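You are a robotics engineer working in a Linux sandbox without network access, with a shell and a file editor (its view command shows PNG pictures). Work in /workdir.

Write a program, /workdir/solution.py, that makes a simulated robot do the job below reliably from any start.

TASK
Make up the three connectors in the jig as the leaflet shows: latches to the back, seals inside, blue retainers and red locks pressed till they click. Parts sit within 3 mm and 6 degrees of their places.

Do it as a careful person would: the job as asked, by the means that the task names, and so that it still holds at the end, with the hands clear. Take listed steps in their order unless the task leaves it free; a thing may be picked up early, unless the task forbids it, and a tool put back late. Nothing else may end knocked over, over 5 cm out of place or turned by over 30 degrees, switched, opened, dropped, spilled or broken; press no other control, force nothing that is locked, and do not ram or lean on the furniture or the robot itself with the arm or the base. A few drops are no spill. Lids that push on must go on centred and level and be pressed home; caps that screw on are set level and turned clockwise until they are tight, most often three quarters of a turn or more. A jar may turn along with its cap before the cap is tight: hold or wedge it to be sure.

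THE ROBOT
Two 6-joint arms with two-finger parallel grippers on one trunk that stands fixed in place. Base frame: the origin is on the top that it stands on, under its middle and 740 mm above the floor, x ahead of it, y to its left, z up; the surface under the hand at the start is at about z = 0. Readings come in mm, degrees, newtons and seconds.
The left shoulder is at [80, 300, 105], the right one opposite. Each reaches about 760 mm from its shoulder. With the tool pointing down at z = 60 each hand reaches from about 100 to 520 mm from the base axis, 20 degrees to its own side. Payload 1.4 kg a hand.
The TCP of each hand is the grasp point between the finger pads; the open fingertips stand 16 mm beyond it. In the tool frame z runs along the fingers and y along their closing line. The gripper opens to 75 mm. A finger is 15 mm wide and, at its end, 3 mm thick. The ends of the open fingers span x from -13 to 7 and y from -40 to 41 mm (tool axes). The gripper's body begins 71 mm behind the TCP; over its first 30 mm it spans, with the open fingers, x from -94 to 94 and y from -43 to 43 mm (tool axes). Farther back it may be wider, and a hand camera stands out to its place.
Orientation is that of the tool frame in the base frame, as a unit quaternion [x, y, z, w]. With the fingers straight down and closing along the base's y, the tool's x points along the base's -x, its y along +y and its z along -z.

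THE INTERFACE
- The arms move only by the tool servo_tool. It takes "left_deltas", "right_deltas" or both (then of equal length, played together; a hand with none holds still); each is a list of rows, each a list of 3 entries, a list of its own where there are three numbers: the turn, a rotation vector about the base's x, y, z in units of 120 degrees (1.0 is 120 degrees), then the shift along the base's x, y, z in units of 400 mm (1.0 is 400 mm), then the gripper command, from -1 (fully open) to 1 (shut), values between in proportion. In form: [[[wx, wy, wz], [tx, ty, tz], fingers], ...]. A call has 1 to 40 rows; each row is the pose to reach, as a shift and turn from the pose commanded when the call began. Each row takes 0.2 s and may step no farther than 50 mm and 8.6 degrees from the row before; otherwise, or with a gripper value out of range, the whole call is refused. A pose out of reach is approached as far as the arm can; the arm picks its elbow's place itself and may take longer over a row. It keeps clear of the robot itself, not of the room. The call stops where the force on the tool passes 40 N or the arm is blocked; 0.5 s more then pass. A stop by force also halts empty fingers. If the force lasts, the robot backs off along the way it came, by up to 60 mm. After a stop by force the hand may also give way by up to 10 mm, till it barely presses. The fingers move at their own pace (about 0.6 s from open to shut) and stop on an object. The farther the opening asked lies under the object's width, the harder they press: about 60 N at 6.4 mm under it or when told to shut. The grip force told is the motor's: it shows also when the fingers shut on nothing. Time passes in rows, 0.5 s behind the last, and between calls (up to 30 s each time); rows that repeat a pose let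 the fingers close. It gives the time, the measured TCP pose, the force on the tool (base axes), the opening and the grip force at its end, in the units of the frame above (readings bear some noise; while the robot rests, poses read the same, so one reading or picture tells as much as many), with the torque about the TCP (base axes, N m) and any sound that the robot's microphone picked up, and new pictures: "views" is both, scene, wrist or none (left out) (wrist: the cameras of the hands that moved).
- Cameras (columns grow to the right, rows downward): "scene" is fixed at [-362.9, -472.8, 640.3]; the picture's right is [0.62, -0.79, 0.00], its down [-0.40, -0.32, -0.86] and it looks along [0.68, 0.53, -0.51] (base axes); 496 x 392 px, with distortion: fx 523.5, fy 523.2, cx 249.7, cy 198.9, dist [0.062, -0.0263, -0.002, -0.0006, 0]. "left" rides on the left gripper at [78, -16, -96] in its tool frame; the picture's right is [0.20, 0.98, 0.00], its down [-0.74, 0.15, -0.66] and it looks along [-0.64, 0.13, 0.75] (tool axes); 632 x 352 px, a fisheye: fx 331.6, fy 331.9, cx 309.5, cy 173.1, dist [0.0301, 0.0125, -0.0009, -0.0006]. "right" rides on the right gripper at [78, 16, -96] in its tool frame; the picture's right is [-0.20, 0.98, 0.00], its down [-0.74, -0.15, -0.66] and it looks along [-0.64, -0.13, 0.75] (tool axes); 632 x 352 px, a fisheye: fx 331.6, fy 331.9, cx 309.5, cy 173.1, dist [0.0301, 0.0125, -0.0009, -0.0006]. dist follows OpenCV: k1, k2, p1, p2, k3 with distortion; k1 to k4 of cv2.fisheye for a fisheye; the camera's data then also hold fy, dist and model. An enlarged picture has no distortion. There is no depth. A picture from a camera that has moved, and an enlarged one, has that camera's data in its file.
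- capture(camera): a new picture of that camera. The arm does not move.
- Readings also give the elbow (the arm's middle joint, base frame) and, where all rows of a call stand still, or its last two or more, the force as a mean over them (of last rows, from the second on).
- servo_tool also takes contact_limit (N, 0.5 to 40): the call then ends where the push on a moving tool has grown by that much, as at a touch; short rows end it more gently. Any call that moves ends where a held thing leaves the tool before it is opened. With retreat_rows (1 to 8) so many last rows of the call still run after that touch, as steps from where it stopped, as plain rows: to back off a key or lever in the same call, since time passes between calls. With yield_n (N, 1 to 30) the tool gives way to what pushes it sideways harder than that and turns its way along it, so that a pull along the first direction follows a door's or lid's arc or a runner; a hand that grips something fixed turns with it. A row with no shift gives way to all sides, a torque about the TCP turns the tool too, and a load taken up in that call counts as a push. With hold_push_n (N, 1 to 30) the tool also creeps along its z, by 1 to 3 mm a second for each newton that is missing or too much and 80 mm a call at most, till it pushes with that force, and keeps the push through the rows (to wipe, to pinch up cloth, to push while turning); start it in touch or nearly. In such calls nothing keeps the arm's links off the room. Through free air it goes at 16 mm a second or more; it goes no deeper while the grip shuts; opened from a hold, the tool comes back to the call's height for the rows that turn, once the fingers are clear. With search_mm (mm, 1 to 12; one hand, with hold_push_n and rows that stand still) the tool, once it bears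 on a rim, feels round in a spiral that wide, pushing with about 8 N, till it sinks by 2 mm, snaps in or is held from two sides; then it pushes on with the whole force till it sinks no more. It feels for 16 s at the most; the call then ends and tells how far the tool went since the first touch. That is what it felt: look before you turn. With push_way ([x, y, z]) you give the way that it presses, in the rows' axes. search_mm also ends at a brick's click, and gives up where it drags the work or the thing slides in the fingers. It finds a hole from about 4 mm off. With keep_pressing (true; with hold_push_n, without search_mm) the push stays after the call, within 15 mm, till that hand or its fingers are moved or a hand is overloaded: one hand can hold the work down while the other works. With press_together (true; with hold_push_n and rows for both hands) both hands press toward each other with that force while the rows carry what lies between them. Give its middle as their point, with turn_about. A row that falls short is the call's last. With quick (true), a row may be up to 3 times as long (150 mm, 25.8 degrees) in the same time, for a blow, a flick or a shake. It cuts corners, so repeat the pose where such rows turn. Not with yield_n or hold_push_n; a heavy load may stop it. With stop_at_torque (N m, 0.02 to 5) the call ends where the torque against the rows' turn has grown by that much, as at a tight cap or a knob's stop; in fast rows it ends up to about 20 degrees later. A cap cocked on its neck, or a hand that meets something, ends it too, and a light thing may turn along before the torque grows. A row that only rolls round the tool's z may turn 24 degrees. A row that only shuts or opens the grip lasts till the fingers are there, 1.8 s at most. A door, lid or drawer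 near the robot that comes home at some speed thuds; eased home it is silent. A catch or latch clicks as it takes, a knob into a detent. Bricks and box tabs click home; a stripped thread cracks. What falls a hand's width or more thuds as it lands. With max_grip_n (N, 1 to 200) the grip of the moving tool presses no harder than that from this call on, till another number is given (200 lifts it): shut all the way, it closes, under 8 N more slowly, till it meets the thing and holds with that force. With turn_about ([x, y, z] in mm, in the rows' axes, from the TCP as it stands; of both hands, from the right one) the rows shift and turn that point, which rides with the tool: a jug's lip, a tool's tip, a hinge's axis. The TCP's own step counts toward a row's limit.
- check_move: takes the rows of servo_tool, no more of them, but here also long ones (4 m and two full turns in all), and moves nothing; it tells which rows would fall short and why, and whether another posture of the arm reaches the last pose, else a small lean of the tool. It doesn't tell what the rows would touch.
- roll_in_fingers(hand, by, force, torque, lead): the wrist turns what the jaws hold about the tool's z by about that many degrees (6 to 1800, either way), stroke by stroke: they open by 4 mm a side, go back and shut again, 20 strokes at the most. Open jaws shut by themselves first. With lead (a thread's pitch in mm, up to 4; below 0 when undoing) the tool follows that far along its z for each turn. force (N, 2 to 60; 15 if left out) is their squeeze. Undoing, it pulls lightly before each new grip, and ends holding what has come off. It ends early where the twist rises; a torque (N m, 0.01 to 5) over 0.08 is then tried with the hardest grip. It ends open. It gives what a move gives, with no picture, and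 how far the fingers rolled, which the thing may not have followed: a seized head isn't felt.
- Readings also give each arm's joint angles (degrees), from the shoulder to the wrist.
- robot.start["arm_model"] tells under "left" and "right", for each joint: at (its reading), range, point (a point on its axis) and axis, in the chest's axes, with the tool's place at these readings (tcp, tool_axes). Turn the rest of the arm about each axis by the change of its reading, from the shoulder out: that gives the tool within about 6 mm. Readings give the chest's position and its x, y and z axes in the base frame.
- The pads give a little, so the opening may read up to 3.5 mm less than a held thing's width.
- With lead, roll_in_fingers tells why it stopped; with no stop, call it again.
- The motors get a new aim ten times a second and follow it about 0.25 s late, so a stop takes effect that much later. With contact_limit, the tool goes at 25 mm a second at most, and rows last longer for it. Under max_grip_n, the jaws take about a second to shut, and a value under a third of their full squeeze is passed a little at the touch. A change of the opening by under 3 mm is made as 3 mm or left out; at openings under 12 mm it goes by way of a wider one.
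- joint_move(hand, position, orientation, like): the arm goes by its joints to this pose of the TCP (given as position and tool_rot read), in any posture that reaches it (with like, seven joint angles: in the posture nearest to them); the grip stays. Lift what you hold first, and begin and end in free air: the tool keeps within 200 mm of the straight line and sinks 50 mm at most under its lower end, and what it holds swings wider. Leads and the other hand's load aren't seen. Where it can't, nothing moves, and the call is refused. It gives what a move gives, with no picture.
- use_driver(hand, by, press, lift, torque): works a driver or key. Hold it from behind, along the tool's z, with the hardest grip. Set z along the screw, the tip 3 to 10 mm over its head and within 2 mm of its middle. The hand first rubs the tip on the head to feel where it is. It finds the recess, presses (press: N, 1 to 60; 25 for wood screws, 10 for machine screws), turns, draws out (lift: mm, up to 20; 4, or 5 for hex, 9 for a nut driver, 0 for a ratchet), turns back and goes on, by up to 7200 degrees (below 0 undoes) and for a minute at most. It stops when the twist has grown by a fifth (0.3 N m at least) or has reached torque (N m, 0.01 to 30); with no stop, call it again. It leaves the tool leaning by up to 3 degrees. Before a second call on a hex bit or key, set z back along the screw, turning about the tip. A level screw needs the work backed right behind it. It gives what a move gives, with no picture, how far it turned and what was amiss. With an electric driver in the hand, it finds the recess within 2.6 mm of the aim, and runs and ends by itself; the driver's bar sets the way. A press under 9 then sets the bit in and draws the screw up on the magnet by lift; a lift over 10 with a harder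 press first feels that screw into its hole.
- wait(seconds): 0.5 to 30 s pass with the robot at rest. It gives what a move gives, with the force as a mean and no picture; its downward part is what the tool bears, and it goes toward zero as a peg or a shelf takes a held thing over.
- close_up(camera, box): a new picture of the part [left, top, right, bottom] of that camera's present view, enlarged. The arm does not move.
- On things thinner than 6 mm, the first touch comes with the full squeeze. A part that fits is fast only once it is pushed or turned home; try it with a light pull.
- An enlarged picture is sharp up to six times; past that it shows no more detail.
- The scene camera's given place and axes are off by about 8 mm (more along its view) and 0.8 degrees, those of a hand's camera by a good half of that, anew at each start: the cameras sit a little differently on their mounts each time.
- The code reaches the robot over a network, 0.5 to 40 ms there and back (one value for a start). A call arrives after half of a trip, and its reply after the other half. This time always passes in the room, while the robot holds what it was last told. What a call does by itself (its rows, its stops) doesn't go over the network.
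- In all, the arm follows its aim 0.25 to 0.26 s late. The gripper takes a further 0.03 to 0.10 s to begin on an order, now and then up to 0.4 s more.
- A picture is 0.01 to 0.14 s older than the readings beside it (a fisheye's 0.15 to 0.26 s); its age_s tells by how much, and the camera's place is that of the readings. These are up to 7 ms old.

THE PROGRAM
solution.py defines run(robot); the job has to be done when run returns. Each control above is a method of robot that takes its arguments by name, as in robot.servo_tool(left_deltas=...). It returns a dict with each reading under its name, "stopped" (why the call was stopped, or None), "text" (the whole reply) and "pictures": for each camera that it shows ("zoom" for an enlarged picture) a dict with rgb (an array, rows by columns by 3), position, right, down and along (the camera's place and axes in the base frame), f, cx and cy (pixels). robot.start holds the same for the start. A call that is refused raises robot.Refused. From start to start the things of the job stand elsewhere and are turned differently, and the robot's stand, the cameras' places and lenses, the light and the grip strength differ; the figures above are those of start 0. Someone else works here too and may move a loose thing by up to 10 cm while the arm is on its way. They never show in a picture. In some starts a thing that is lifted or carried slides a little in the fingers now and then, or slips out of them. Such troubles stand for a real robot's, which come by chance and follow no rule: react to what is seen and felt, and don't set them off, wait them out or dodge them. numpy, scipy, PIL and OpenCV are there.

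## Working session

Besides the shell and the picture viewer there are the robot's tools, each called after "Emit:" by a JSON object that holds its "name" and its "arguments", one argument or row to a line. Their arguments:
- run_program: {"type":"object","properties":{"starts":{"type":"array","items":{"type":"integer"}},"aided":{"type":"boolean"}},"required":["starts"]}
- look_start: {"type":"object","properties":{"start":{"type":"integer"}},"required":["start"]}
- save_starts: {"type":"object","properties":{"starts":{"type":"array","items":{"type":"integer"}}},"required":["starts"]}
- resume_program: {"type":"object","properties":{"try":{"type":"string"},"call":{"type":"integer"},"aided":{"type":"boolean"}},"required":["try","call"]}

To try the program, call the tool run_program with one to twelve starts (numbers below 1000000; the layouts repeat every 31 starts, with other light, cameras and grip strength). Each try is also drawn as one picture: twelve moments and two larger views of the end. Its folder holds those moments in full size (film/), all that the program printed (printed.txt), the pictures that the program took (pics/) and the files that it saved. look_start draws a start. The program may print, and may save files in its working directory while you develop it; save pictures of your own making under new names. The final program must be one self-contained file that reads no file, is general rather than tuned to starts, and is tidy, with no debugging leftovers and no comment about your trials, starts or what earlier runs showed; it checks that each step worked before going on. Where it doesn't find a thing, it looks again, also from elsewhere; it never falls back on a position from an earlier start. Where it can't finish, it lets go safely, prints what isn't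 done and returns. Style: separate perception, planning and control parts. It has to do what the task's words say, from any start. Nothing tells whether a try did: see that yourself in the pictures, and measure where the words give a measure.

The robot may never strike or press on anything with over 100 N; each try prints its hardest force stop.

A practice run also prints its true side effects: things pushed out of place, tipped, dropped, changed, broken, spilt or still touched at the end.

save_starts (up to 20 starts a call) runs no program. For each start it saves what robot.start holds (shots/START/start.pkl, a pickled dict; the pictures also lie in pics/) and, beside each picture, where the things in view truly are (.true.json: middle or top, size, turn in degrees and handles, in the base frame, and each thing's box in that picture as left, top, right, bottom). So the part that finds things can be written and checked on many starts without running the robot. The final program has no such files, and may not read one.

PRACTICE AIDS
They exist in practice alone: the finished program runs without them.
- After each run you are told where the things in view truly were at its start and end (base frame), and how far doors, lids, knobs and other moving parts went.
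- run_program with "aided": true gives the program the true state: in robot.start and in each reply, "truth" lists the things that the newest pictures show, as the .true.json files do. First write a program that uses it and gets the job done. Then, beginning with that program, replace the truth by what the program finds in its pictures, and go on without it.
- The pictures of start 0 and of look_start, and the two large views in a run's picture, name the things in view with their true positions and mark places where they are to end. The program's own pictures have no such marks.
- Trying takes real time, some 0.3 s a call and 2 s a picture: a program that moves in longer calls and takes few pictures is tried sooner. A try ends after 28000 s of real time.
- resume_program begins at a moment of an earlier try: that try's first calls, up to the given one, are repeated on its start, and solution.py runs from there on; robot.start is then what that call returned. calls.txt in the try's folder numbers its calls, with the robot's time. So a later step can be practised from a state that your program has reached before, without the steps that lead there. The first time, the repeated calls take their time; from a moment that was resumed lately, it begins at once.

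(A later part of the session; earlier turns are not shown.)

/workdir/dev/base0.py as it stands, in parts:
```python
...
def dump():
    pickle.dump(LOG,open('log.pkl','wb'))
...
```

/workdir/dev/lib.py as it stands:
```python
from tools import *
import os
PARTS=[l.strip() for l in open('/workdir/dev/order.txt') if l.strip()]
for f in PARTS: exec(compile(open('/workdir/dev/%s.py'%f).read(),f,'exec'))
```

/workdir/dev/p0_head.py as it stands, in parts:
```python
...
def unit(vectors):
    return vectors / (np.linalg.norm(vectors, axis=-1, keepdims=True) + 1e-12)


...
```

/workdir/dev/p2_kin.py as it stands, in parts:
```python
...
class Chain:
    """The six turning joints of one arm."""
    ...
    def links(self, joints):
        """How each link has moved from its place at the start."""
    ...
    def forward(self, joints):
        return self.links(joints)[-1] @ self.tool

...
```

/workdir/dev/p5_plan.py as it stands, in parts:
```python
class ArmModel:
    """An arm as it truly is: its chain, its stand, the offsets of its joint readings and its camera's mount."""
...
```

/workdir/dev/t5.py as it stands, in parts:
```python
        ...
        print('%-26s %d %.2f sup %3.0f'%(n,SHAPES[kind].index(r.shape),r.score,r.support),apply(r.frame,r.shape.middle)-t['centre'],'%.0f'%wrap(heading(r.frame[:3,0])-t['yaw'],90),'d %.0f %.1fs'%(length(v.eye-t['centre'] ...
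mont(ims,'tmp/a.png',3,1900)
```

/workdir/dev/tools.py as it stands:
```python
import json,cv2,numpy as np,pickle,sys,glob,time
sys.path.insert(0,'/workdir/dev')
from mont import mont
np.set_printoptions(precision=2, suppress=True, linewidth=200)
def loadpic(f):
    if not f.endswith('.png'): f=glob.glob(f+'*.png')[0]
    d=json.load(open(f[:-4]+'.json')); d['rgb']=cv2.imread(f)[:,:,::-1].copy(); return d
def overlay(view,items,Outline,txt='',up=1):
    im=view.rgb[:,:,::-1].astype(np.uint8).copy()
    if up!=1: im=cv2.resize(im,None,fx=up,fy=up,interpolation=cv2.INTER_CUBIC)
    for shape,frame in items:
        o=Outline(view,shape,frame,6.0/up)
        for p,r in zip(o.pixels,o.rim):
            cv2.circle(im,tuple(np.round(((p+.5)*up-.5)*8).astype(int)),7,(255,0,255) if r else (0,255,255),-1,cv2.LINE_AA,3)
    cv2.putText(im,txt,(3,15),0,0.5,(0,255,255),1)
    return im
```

Emit:
{"name": "run_program", "arguments": {
  "starts": [0,1],
  "aided": true
}}

```text
start 0: the program ran to its end; ended at 28 s after 1627 calls; force stops 0; side effects: none; picture: runs/014_start0/film.png
truly, at the start (base frame, mm): small connector housing middle [207.0, 123.0, 18.0], turned -84.0 degrees; small wire seal middle [302.0, 362.0, 5.0], turned -124.0 degrees; medium connector housing middle [162.0, 229.0, 18.0], turned 140.0 degrees; medium wire seal middle [266.0, -21.0, 5.0], turned -155.0 degrees; large connector housing middle [202.0, 495.0, 18.0], turned 40.0 degrees; large wire seal middle [243.0, 340.0, 5.0], turned 104.0 degrees; small retainer middle [117.0, -21.0, 7.0], turned -87.0 degrees; small latch lock middle [365.0, 207.0, 5.0], turned -3.0 degrees; medium retainer middle [339.0, -54.0, 7.0], turned -47.0 degrees; medium latch lock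 middle [281.0, -77.0, 5.0], turned -16.0 degrees; large retainer middle [236.0, -153.0, 7.0], turned -16.0 degrees; large latch lock middle [362.0, -151.0, 5.0], turned 119.0 degrees; brake hub middle [308.0, -375.0, 9.0], turned -180.0 degrees; leaflet middle [567.0, 173.0, 133.0], turned -91.0 degrees; yellow wire reel middle [315.0, -458.0, 23.0], turned 180.0 degrees; blue wire reel middle [226.0, -375.0, 23.0], turned -180.0 degrees
truly, at the end (base frame, mm): small connector housing middle [207.0, 123.0, 18.0], turned -84.0 degrees; small wire seal middle [302.0, 362.0, 5.0], turned -124.0 degrees; medium connector housing middle [162.0, 229.0, 18.0], turned 140.0 degrees; medium wire seal middle [266.0, -21.0, 5.0], turned -155.0 degrees; large connector housing middle [202.0, 495.0, 18.0], turned 40.0 degrees; large wire seal middle [243.0, 340.0, 5.0], turned 104.0 degrees; small retainer middle [117.0, -21.0, 7.0], turned -87.0 degrees; small latch lock middle [365.0, 207.0, 5.0], turned -3.0 degrees; medium retainer middle [339.0, -54.0, 7.0], turned -47.0 degrees; medium latch lock middle [281.0, -77.0, 5.0], turned -16.0 degrees; large retainer middle [236.0, -153.0, 7.0], turned -16.0 degrees; large latch lock middle [362.0, -151.0, 5.0], turned 119.0 degrees; brake hub middle [308.0, -375.0, 9.0], turned -180.0 degrees; yellow wire reel middle [315.0, -458.0, 23.0], turned 180.0 degrees; blue wire reel middle [226.0, -375.0, 23.0], turned -180.0 degrees; brake hub middle [371.0, -512.0, 9.0], turned -180.0 degrees
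1624
{'stopped': None, 'text': 'every row is in reach', 'every row is in reach': '', 'truth': [{'name': 'small connector housing', 'centre': [207.0, 123.0, 18.0], 'size': [26.0, 36.0, 36.0], 'yaw': -84.0, 'tilt': 0, 'foot_top_z': [0.0, 36.0]}, {'name': 'small wire seal', 'centre': [302.0, 362.0, 5.0], 'size': [19.0, 15.0, 10.0], 'yaw': -124.0, 'tilt': 0, 'foot_top_z': [0.0, 10.0]}, {'name': 'medium connector housing', 'centre': [162.0, 229.0, 18.0], 'size': [36.0, 36.0, 36.0], 'yaw': 140.0, 'tilt': 0, 'foot_top_z': [0.0, 36.0]}, {'name': 'medium wire seal', 'centre': [266.0, -21.0, 5.0], 'size': [29.0, 15.0, 10.0], 'yaw': -155.0, 'tilt': 0, 'foot_top_z': [0.0, 10.0]}, {'name': 'large connector housing', 'centre': [202.0, 495.0, 18.0], 'size': [46.0, 36.0, 36.0], 'yaw': 40.0, 'tilt': 0, 'foot_top_z': [0.0, 36.0]}, {'name': 'large wire seal', 'centre': [243.0, 340.0, 5.0], 'size': [39.0, 15.0, 10.0], 'yaw': 104.0, 'tilt': 0, 'foot_top_z': [0.0, 10.0]}, {'name': 'small retainer', 'centre': [117.0, -21.0, 7.0], 'size': [26.0, 22.0, 14.0], 'yaw': -87.0, 'tilt': 0, 'foot_top_z': [0.0, 15.0]}, {'name': 'small latch lock', 'centre': [365.0, 207.0, 5.0], 'size': [14.0, 9.0, 28.0], 'yaw': -3.0, 'tilt': 90, 'foot_top_z': [0.0, 9.0]}, {'name': 'medium retainer', 'centre': [339.0, -54.0, 7.0], 'size': [36.0, 22.0, 14.0], 'yaw': -47.0, 'tilt': 0, 'foot_top_z': [0.0, 15.0]}, {'name': 'medium latch lock', 'centre': [281.0, -77.0, 5.0], 'size': [16.0, 9.0, 28.0], 'yaw': -16.0, 'tilt': 90, 'foot_top_z': [0.0, 9.0]}, {'name': 'large retainer', 'centre': [236.0, -153.0, 7.0], 'size': [46.0, 22.0, 14.0], 'yaw': -16.0, 'tilt': 0, 'foot_top_z': [0.0, 15.0]}, {'name': 'large latch lock', 'centre': [362.0, -151.0, 5.0], 'size': [19.0, 9.0, 28.0], 'yaw': 119.0, 'tilt': 90, 'foot_top_z': [0.0, 9.0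]}, {'name': 'brake hub', 'centre': [308.0, -375.0, 9.0], 'size': [42.0, 42.0, 18.0], 'yaw': -180.0, 'tilt': 0, 'foot_top_z': [0.0, 18.0]}, {'name': 'yellow wire reel', 'centre': [315.0, -458.0, 23.0], 'size': [56.0, 56.0, 46.0], 'yaw': 180.0, 'tilt': 0, 'foot_top_z': [0.0, 46.0]}, {'name': 'blue wire reel', 'centre': [226.0, -375.0, 23.0], 'size': [56.0, 56.0, 46.0], 'yaw': -180.0, 'tilt': 0, 'foot_top_z': [0.0, 46.0]}, {'name': 'brake hub', 'centre': [371.0, -512.0, 9.0], 'size': [42.0, 42.0, 18.0], 'yaw': -180.0, 'tilt': 0, 'foot_top_z': [0.0, 18.0]}], 'pictures': {}}

start 1: the program ran to its end; ended at 26 s after 1555 calls; force stops 0; side effects: none; picture: runs/014_start1/film.png
truly, at the start (base frame, mm): small connector housing middle [365.0, 245.0, 18.0], turned -11.0 degrees; small wire seal middle [391.0, 88.0, 5.0], turned 55.0 degrees; medium connector housing middle [89.0, 168.0, 18.0], turned -143.0 degrees; medium wire seal middle [297.0, 398.0, 5.0], turned -178.0 degrees; large connector housing middle [272.0, 480.0, 18.0], turned 117.0 degrees; large wire seal middle [339.0, 175.0, 5.0], turned -25.0 degrees; small retainer middle [182.0, 183.0, 7.0], turned -37.0 degrees; small latch lock middle [185.0, -24.0, 5.0], turned 30.0 degrees; medium retainer middle [145.0, 45.0, 7.0], turned 82.0 degrees; medium latch lock middle [291.0, -25.0, 5.0], turned -36.0 degrees; large retainer middle [389.0, 176.0, 7.0], turned 89.0 degrees; large latch lock middle [200.0, 90.0, 5.0], turned -45.0 degrees; brake hub middle [308.0, -375.0, 9.0], turned -180.0 degrees; yellow wire reel middle [315.0, -458.0, 23.0], turned 180.0 degrees; blue wire reel middle [226.0, -375.0, 23.0], turned -180.0 degrees; leaflet middle [526.0, 87.0, 133.0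], turned -92.0 degrees
truly, at the end (base frame, mm): small connector housing middle [365.0, 245.0, 18.0], turned -11.0 degrees; small wire seal middle [391.0, 88.0, 5.0], turned 55.0 degrees; medium connector housing middle [89.0, 168.0, 18.0], turned -143.0 degrees; medium wire seal middle [297.0, 398.0, 5.0], turned -178.0 degrees; large connector housing middle [272.0, 480.0, 18.0], turned 117.0 degrees; large wire seal middle [339.0, 175.0, 5.0], turned -25.0 degrees; small retainer middle [182.0, 183.0, 7.0], turned -37.0 degrees; small latch lock middle [185.0, -24.0, 5.0], turned 30.0 degrees; medium retainer middle [145.0, 45.0, 7.0], turned 82.0 degrees; medium latch lock middle [291.0, -25.0, 5.0], turned -36.0 degrees; large retainer middle [389.0, 176.0, 7.0], turned 89.0 degrees; large latch lock middle [200.0, 90.0, 5.0], turned -45.0 degrees; brake hub middle [308.0, -375.0, 9.0], turned -180.0 degrees; yellow wire reel middle [315.0, -458.0, 23.0], turned 180.0 degrees; blue wire reel middle [226.0, -375.0, 23.0], turned -180.0 degrees; brake hub middle [371.0, -512.0, 9.0], turned -180.0 degrees
ture reaches the last pose from here)", 'left hand would fall short': "row 13, 14 (row 13: the arm would meet the robot's body; short by 17.0 mm and 0.0 degrees; no clear posture reaches the last pose from here)", 'truth': [{'name': 'small connector housing', 'centre': [365.0, 245.0, 18.0], 'size': [26.0, 36.0, 36.0], 'yaw': -11.0, 'tilt': 0, 'foot_top_z': [0.0, 36.0]}, {'name': 'small wire seal', 'centre': [391.0, 88.0, 5.0], 'size': [19.0, 15.0, 10.0], 'yaw': 55.0, 'tilt': 0, 'foot_top_z': [0.0, 10.0]}, {'name': 'medium connector housing', 'centre': [89.0, 168.0, 18.0], 'size': [36.0, 36.0, 36.0], 'yaw': -143.0, 'tilt': 0, 'foot_top_z': [0.0, 36.0]}, {'name':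 'medium wire seal', 'centre': [297.0, 398.0, 5.0], 'size': [29.0, 15.0, 10.0], 'yaw': -178.0, 'tilt': 0, 'foot_top_z': [0.0, 10.0]}, {'name': 'large connector housing', 'centre': [272.0, 480.0, 18.0], 'size': [46.0, 36.0, 36.0], 'yaw': 117.0, 'tilt': 0, 'foot_top_z': [0.0, 36.0]}, {'name': 'large wire seal', 'centre': [339.0, 175.0, 5.0], 'size': [39.0, 15.0, 10.0], 'yaw': -25.0, 'tilt': 0, 'foot_top_z': [0.0, 10.0]}, {'name': 'small retainer', 'centre': [182.0, 183.0, 7.0], 'size': [26.0, 22.0, 14.0], 'yaw': -37.0, 'tilt': 0, 'foot_top_z': [0.0, 15.0]}, {'name': 'small latch lock', 'centre': [185.0, -24.0, 5.0], 'size': [14.0, 9.0, 28.0], 'yaw': 30.0, 'tilt': 90, 'foot_top_z': [0.0, 9.0]}, {'name': 'medium retainer', 'centre': [145.0, 45.0, 7.0], 'size': [36.0, 22.0, 14.0], 'yaw': 82.0, 'tilt': 0, 'foot_top_z': [0.0, 15.0]}, {'name': 'medium latch lock', 'centre': [291.0, -25.0, 5.0], 'size': [16.0, 9.0, 28.0], 'yaw': -36.0, 'tilt': 90, 'foot_top_z': [0.0, 9.0]}, {'name': 'large retainer', 'centre': [389.0, 176.0, 7.0], 'size': [46.0, 22.0, 14.0], 'yaw': 89.0, 'tilt': 0, 'foot_top_z': [0.0, 15.0]}, {'name': 'large latch lock', 'centre': [200.0, 90.0, 5.0], 'size': [19.0, 9.0, 28.0], 'yaw': -45.0, 'tilt': 90, 'foot_top_z': [0.0, 9.0]}, {'name': 'brake hub', 'centre': [308.0, -375.0, 9.0], 'size': [42.0, 42.0, 18.0], 'yaw': -180.0, 'tilt': 0, 'foot_top_z': [0.0, 18.0]}, {'name': 'yellow wire reel', 'centre': [315.0, -458.0, 23.0], 'size': [56.0, 56.0, 46.0], 'yaw': 180.0, 'tilt': 0, 'foot_top_z': [0.0, 46.0]}, {'name': 'blue wire reel', 'centre': [226.0, -375.0, 23.0], 'size': [56.0, 56.0, 46.0], 'yaw': -180.0, 'tilt': 0, 'foot_top_z': [0.0, 46.0]}, {'name': 'brake hub', 'centre': [371.0, -512.0, 9.0], 'size': [42.0, 42.0, 18.0], 'yaw': -180.0, 'tilt': 0, 'foot_top_z': [0.0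, 18.0]}], 'pictures': {}}
```

```bash
cd /workdir && cat > dev/an6.py <<'E'
from lib import *
import re,collections
D=[];why=collections.Counter()
for f in ('runs/014_start0','runs/014_start1'):
    st,out=pickle.load(open(f+'/cm.pkl','rb')); m=ArmModel(st,'left')
    for path,text in out:
        if text.startswith('every row'):
            D.append((path[-1],0,0)); continue
        rows=[int(x) for x in re.findall(r'\d+',re.search(r'row ([\d, ]+)',text).group(1))]
        w=re.search(r'\(row (\d+): ([^;]*);( short by ([\d.]+))?',text); why[re.sub(r'\d+\.\d','',w.group(2))]+=1
        k=rows[0]
        if 'body' in w.group(2):
            D.append((path[k-1],1,float(w.group(4) or 0)))
            if k>1: D.append((path[k-2],0,0))
        elif why[w.group(2)]<3: print(text,path[k-1])
print(why)
Q=np.array([d[0] for d in D]); L=np.array([d[1] for d in D]); S=np.array([d[2] for d in D])
T=np.array([m.chain.forward(q) for q in Q]); pickle.dump((Q,L,S,T,st),open('tmp/cm.pkl','wb'))
r=np.hypot(T[:,0,3]-60,T[:,1,3]-300)
print(len(Q),L.sum())
im=np.full((900,1500,3),255,np.uint8)
for q,l,t,rr in zip(Q,L,T,r):
    tilt=np.degrees(np.arccos(-t[2,2]))
    if tilt>3: continue
    c=(0,0,255) if l else (0,160,0)
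    if t[2,3]<70:
        cv2.circle(im,(int((q[5]+120)*3),int(440-(rr-60)*2)),2,c,-1)
    else: cv2.circle(im,(750+int((q[5]+120)*3),int(440-(rr-60)*2)),2,c,-1)
    if abs(q[5])<30: cv2.circle(im,(int((q[0]+60)*3),int(890-(rr-60)*2)),2,c,-1)
    elif abs(q[5])>70: cv2.circle(im,(750+int((q[0]+60)*3),int(890-(rr-60)*2)),2,c,-1)
for rr in range(60,270,20):
    for y0 in (440,890): cv2.putText(im,str(rr),(0,int(y0-(rr-60)*2)),0,.4,(0,0,0)); cv2.line(im,(25,int(y0-(rr-60)*2)),(1500,int(y0-(rr-60)*2)),(220,220,220))
cv2.imwrite('tmp/a.png',im)
E
python dev/an6.py
```

```text
left hand would fall short: row 6, 7, 8, 9, 10, 11, 12, 13, 14 (row 6: joint 6 at its end (1 is at the shoulder); short by 27.0 mm and 120.0 degrees; another posture of the arm reaches the last pose) [-58.38  -5.   105.    78.    90.    99.94]
left hand would fall short: row 6, 7, 8, 9, 10, 11, 12, 13, 14 (row 6: joint 6 at its end (1 is at the shoulder); short by 25.0 mm and 119.0 degrees; another posture of the arm reaches the last pose) [-52.37  -5.   105.    78.    90.   101.42]
left hand would fall short: row 10, 11, 12, 13, 14 (row 10: joint 4 at its end (1 is at the shoulder); short by 9.0 mm and 149.0 degrees; no clear posture reaches the last pose from here; it does with the tool turned by [13.0, -8.0, -2.0] degrees about the base axes) [  96.4   -30.72  119.05   83.05   84.13 -113.51]
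Counter({"the arm would meet the robot's body": 1148, 'joint 6 at its end (1 is at the shoulder)': 29, 'joint 4 at its end (1 is at the shoulder)': 1})
4294 1148
```

View /workdir/tmp/a.png

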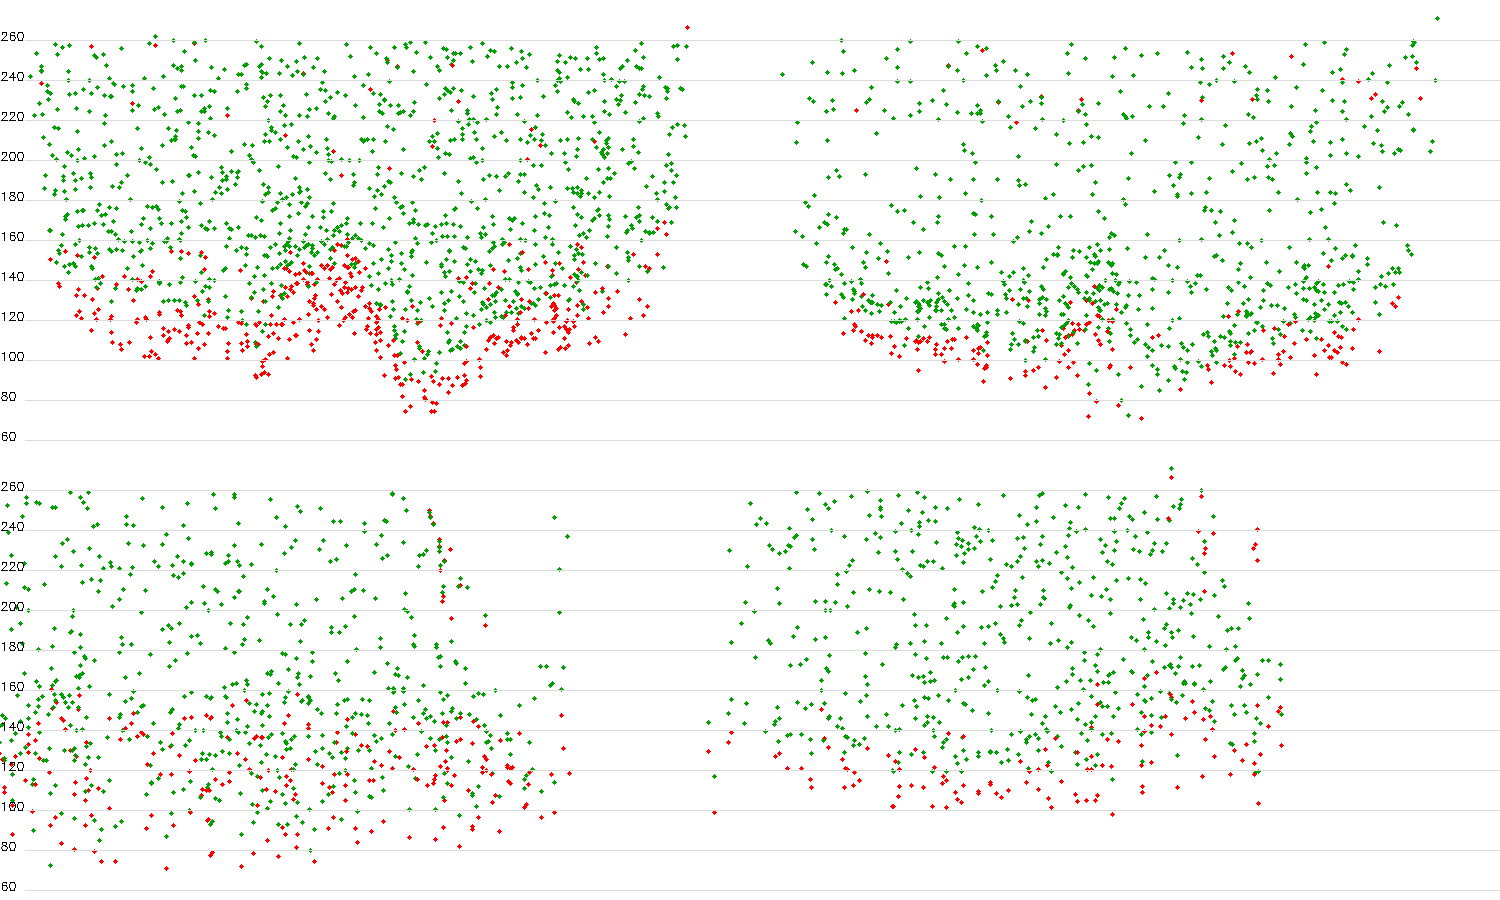

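```bash
cd /workdir && cat > dev/an7.py <<'E'
from lib import *
Q,L,S,T,st=pickle.load(open('tmp/cm.pkl','rb')); c=Chain(st,'left')
keep=~((L==1)&(S>60)); Q,L,S,T=Q[keep],L[keep],S[keep],T[keep]
LK=np.array([c.links(q) for q in Q])
P=np.einsum("njab,jb->nja", LK[:,:, :3, :3], c.points)+LK[:,:,:3,3]
# shoulder frame: x radial out, y tangential, z up, origin on base axis at table
az=np.radians(-Q[:,0]); ex=np.c_[np.cos(az),np.sin(az),0*az]; ez=np.tile(Z,(len(Q),1)); ey=np.cross(ez,ex)
R1=np.stack([ex,ey,ez],2); O=np.array([60,300,0.])
u=unit(P[:,2]-P[:,1]); R2=np.stack([np.cross(ey,u),ey,u],2)
def seg(p,a,b):
    d=b-a; t=np.clip(((p-a)*d).sum(-1)/((d*d).sum(-1)+1e-9),0,1); return np.linalg.norm(p-a-t[...,None]*d,axis=-1)
def gaps(x,K):
    A=x[:4*K].reshape(K,4); y=x[4*K:]
    p=np.einsum('nab,kb->nka',T[:,:3,:3],A[:,:3])+T[:,None,:3,3]
    g=[seg(p,O+y[0:3],O+y[3:6])-y[6],
       seg(p,(O+R1@y[7:10])[:,None],(O+R1@y[10:13])[:,None])-y[13],
       seg(p,(P[:,1]+R2@y[14:17])[:,None],(P[:,1]+R2@y[17:20])[:,None])-y[20],
       seg(p,y[21:24],y[24:27])-y[27]]
    g=np.stack(g,2)-A[None,:,3:]
    w=np.stack([seg(P[:,3],y[21:24],y[24:27])-y[27]-y[28],seg(P[:,4],y[21:24],y[24:27])-y[27]-y[29]],1)
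    return np.c_[g.reshape(len(Q),-1),w]
def res(x,K,Tm,x0):
    g=gaps(x,K); m=g.min(1); m=m-Tm*np.log(np.exp(-(g-m[:,None])/Tm).sum(1))
    s=np.where(L==1,m,-m)/Tm
    return np.r_[np.sqrt(np.logaddexp(0,s)+1e-9),(x-x0)/40]
A0=np.array([[78,-16,-96,25],[0,45,-80,25],[0,-45,-80,25],[0,0,-110,40],[-60,0,-80,25],[0,45,-20,15],[0,-45,-20,15.]]); K=len(A0)
y0=np.array([0,0,10,0,0,40,50, 20,-20,105,20,20,105,40, 0,0,30,0,0,250,35, 0,0,50,-150,0,500,50, 45,45.])
x=x0=np.r_[A0.ravel(),y0]
for Tm in (6,3,1.5):
    r=least_squares(res,x,args=(K,Tm,x0),max_nfev=25,loss='soft_l1'); x=r.x
    m=gaps(x,K).min(1); print(Tm,r.cost,'err',((m<0)!=(L==1)).sum(),'missed>3',((m>3)&(L==1)).sum(),'false<-3',((m<-3)&(L==0)).sum())
print(x[:4*K].reshape(K,4)); y=x[4*K:]; print(y[:28].reshape(4,7),y[28:])
g=gaps(x,K); w=g.argmin(1)[L==1]; print(np.bincount(w,minlength=4*K+2)[:4*K].reshape(K,4),np.bincount(w,minlength=4*K+2)[4*K:])
for i in np.where((m>3)&(L==1))[0][:25]: print(Q[i],T[i,:3,3],m[i],S[i],divmod(g[i].argmin(),4))
E
time python dev/an7.py
```

```text
6 410.73174006318646 err 390 missed>3 141 false<-3 52
3 331.6311334843054 err 330 missed>3 88 false<-3 68
1.5 344.09238278993803 err 291 missed>3 68 false<-3 73
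[[  85.9   -11.08 -111.76   14.25]
 [ -40.14   21.49  -79.4    55.64]
 [   0.95  -36.24  -59.89   21.14]
 [   9.13    6.01 -110.58   28.68]
 [ -62.66  -42.61  -59.84   20.28]
 [  -2.22   39.64   -6.95    9.08]
 [  -7.09  -29.61  -12.83   17.68]]
[[  13.65   -4.04   16.31    1.93  -75.19   35.     45.5 ]
 [  23.12    4.78   98.65   -3.96   17.87  139.25   45.97]
 [   0.96   12.75   32.7   -46.9   -19.72  241.37   45.18]
 [  30.59    8.08   46.54 -160.29   30.32  494.62   16.74]] [34.89 46.58]
[[  0  29 230   8]
 [  5 154   0 162]
 [  0  80   0  12]
 [  0   4   0   0]
 [  2  28   0  90]
 [ 97  43   0   0]
 [ 89  46   0  19]] [ 0 41]
[124.21 -15.   100.    84.    90.   -44.06] [-30.1  112.92 199.37] 6.0392141000514385 39.0 (np.int64(1), np.int64(3))
[119.68 -17.79 143.94  44.71  81.83 -27.18] [-28.48 152.15  15.83] 3.852816616118533 3.0 (np.int64(0), np.int64(1))
[ 91.46 -11.33 133.08  56.88  90.    78.25] [11.66 96.32 45.67] 13.723340390109676 20.0 (np.int64(2), np.int64(3))
[125.13 -13.35 100.86  82.9   89.99 -31.22] [-38.8  119.88 189.39] 4.01589917741228 38.0 (np.int64(1), np.int64(3))
[114.26 -26.03 144.45  47.51  86.32 -95.78] [ 3.23 93.52 44.17] 29.145715025308903 13.0 (np.int64(1), np.int64(3))
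[124.67 -13.35 100.86  82.9   89.99 -32.2 ] [-37.03 118.4  189.46] 3.0171159530156473 36.0 (np.int64(1), np.int64(3))
[124.82 -15.   100.    84.    90.   -49.94] [-31.42 109.47 200.  ] 5.923780738635003 47.0 (np.int64(1), np.int64(3))
[-18.98 -41.26 144.35  68.09  87.99 -86.73] [173.07 379.05  67.26] 6.1029659688634865 4.0 (np.int64(4), np.int64(1))
[-78.58 -29.64 140.95  68.5   73.8   14.18] [134.92 384.26  70.64] 13.664084330749688 19.0 (np.int64(1), np.int64(1))
[-58.46 -26.58 142.37  63.96  90.    19.3 ] [128.9  384.33  48.19] 13.841880594857843 15.0 (np.int64(0), np.int64(2))
[ 91.56 -24.5  136.31  68.19  90.    66.65] [ 15.68 158.31  69.74] 4.479214553983605 4.0 (np.int64(5), np.int64(0))
[ 82.5  -29.2  138.17  68.28  90.    16.09] [ 62.47 187.66  70.62] 6.464758590737171 7.0 (np.int64(5), np.int64(0))
[-35.04 -31.07 147.76  63.07  90.   -87.55] [140.13 409.82  34.52] 4.0172696416274505 7.0 (np.int64(4), np.int64(1))
[122.68 -15.   100.    84.    90.   -47.03] [-24.6  108.36 199.68] 3.6129916735036147 37.0 (np.int64(1), np.int64(3))
[-77.06 -23.09 142.02  65.35  89.43  58.16] [124.69 406.9   44.46] 5.567193406600637 21.0 (np.int64(1), np.int64(1))
[ 86.82  -1.96 122.01  58.58  90.    24.93] [53.62 80.34 57.09] 5.179815843512078 4.0 (np.int64(4), np.int64(3))
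[128.27 -15.   100.    84.    90.   -37.82] [-44.04 124.43 198.77] 14.177218308339604 47.0 (np.int64(1), np.int64(3))
[-61.52 -28.82 139.3   69.27  90.    20.87] [122.95 383.03  66.46] 18.384604847628722 13.0 (np.int64(1), np.int64(1))
[128.38 -15.   100.    84.    90.   -46.61] [-43.22 118.03 199.64] 13.197933917736052 57.0 (np.int64(1), np.int64(3))
[ 85.84 -20.84 134.29  66.56  90.    35.53] [ 44.54 159.61  69.14] 5.667874404953823 6.0 (np.int64(5), np.int64(0))
[112.67 -11.93 101.83  80.48  90.     3.15] [-22.04 109.74 179.62] 3.495302594121867 4.0 (np.int64(7), np.int64(1))
[129.14 -15.   100.    84.    90.   -37.41] [-46.78 126.34 198.73] 16.11110898604879 50.0 (np.int64(1), np.int64(3))
[ 97.97 -23.47 136.33  64.4   90.   -39.82] [ 68.31 155.73  65.79] 6.29964193019169 4.0 (np.int64(6), np.int64(0))
[-71.66 -25.79 142.9   62.89  90.    49.93] [130.42 405.21  44.3 ] 9.721965515305754 13.0 (np.int64(1), np.int64(1))
[-28.63 -33.57 128.34  85.24  90.    -4.66] [127.82 341.01 124.23] 8.48621655024269 5.0 (np.int64(0), np.int64(2))
real	0m54.756s
user	1m1.233s
sys	0m0.635s
```

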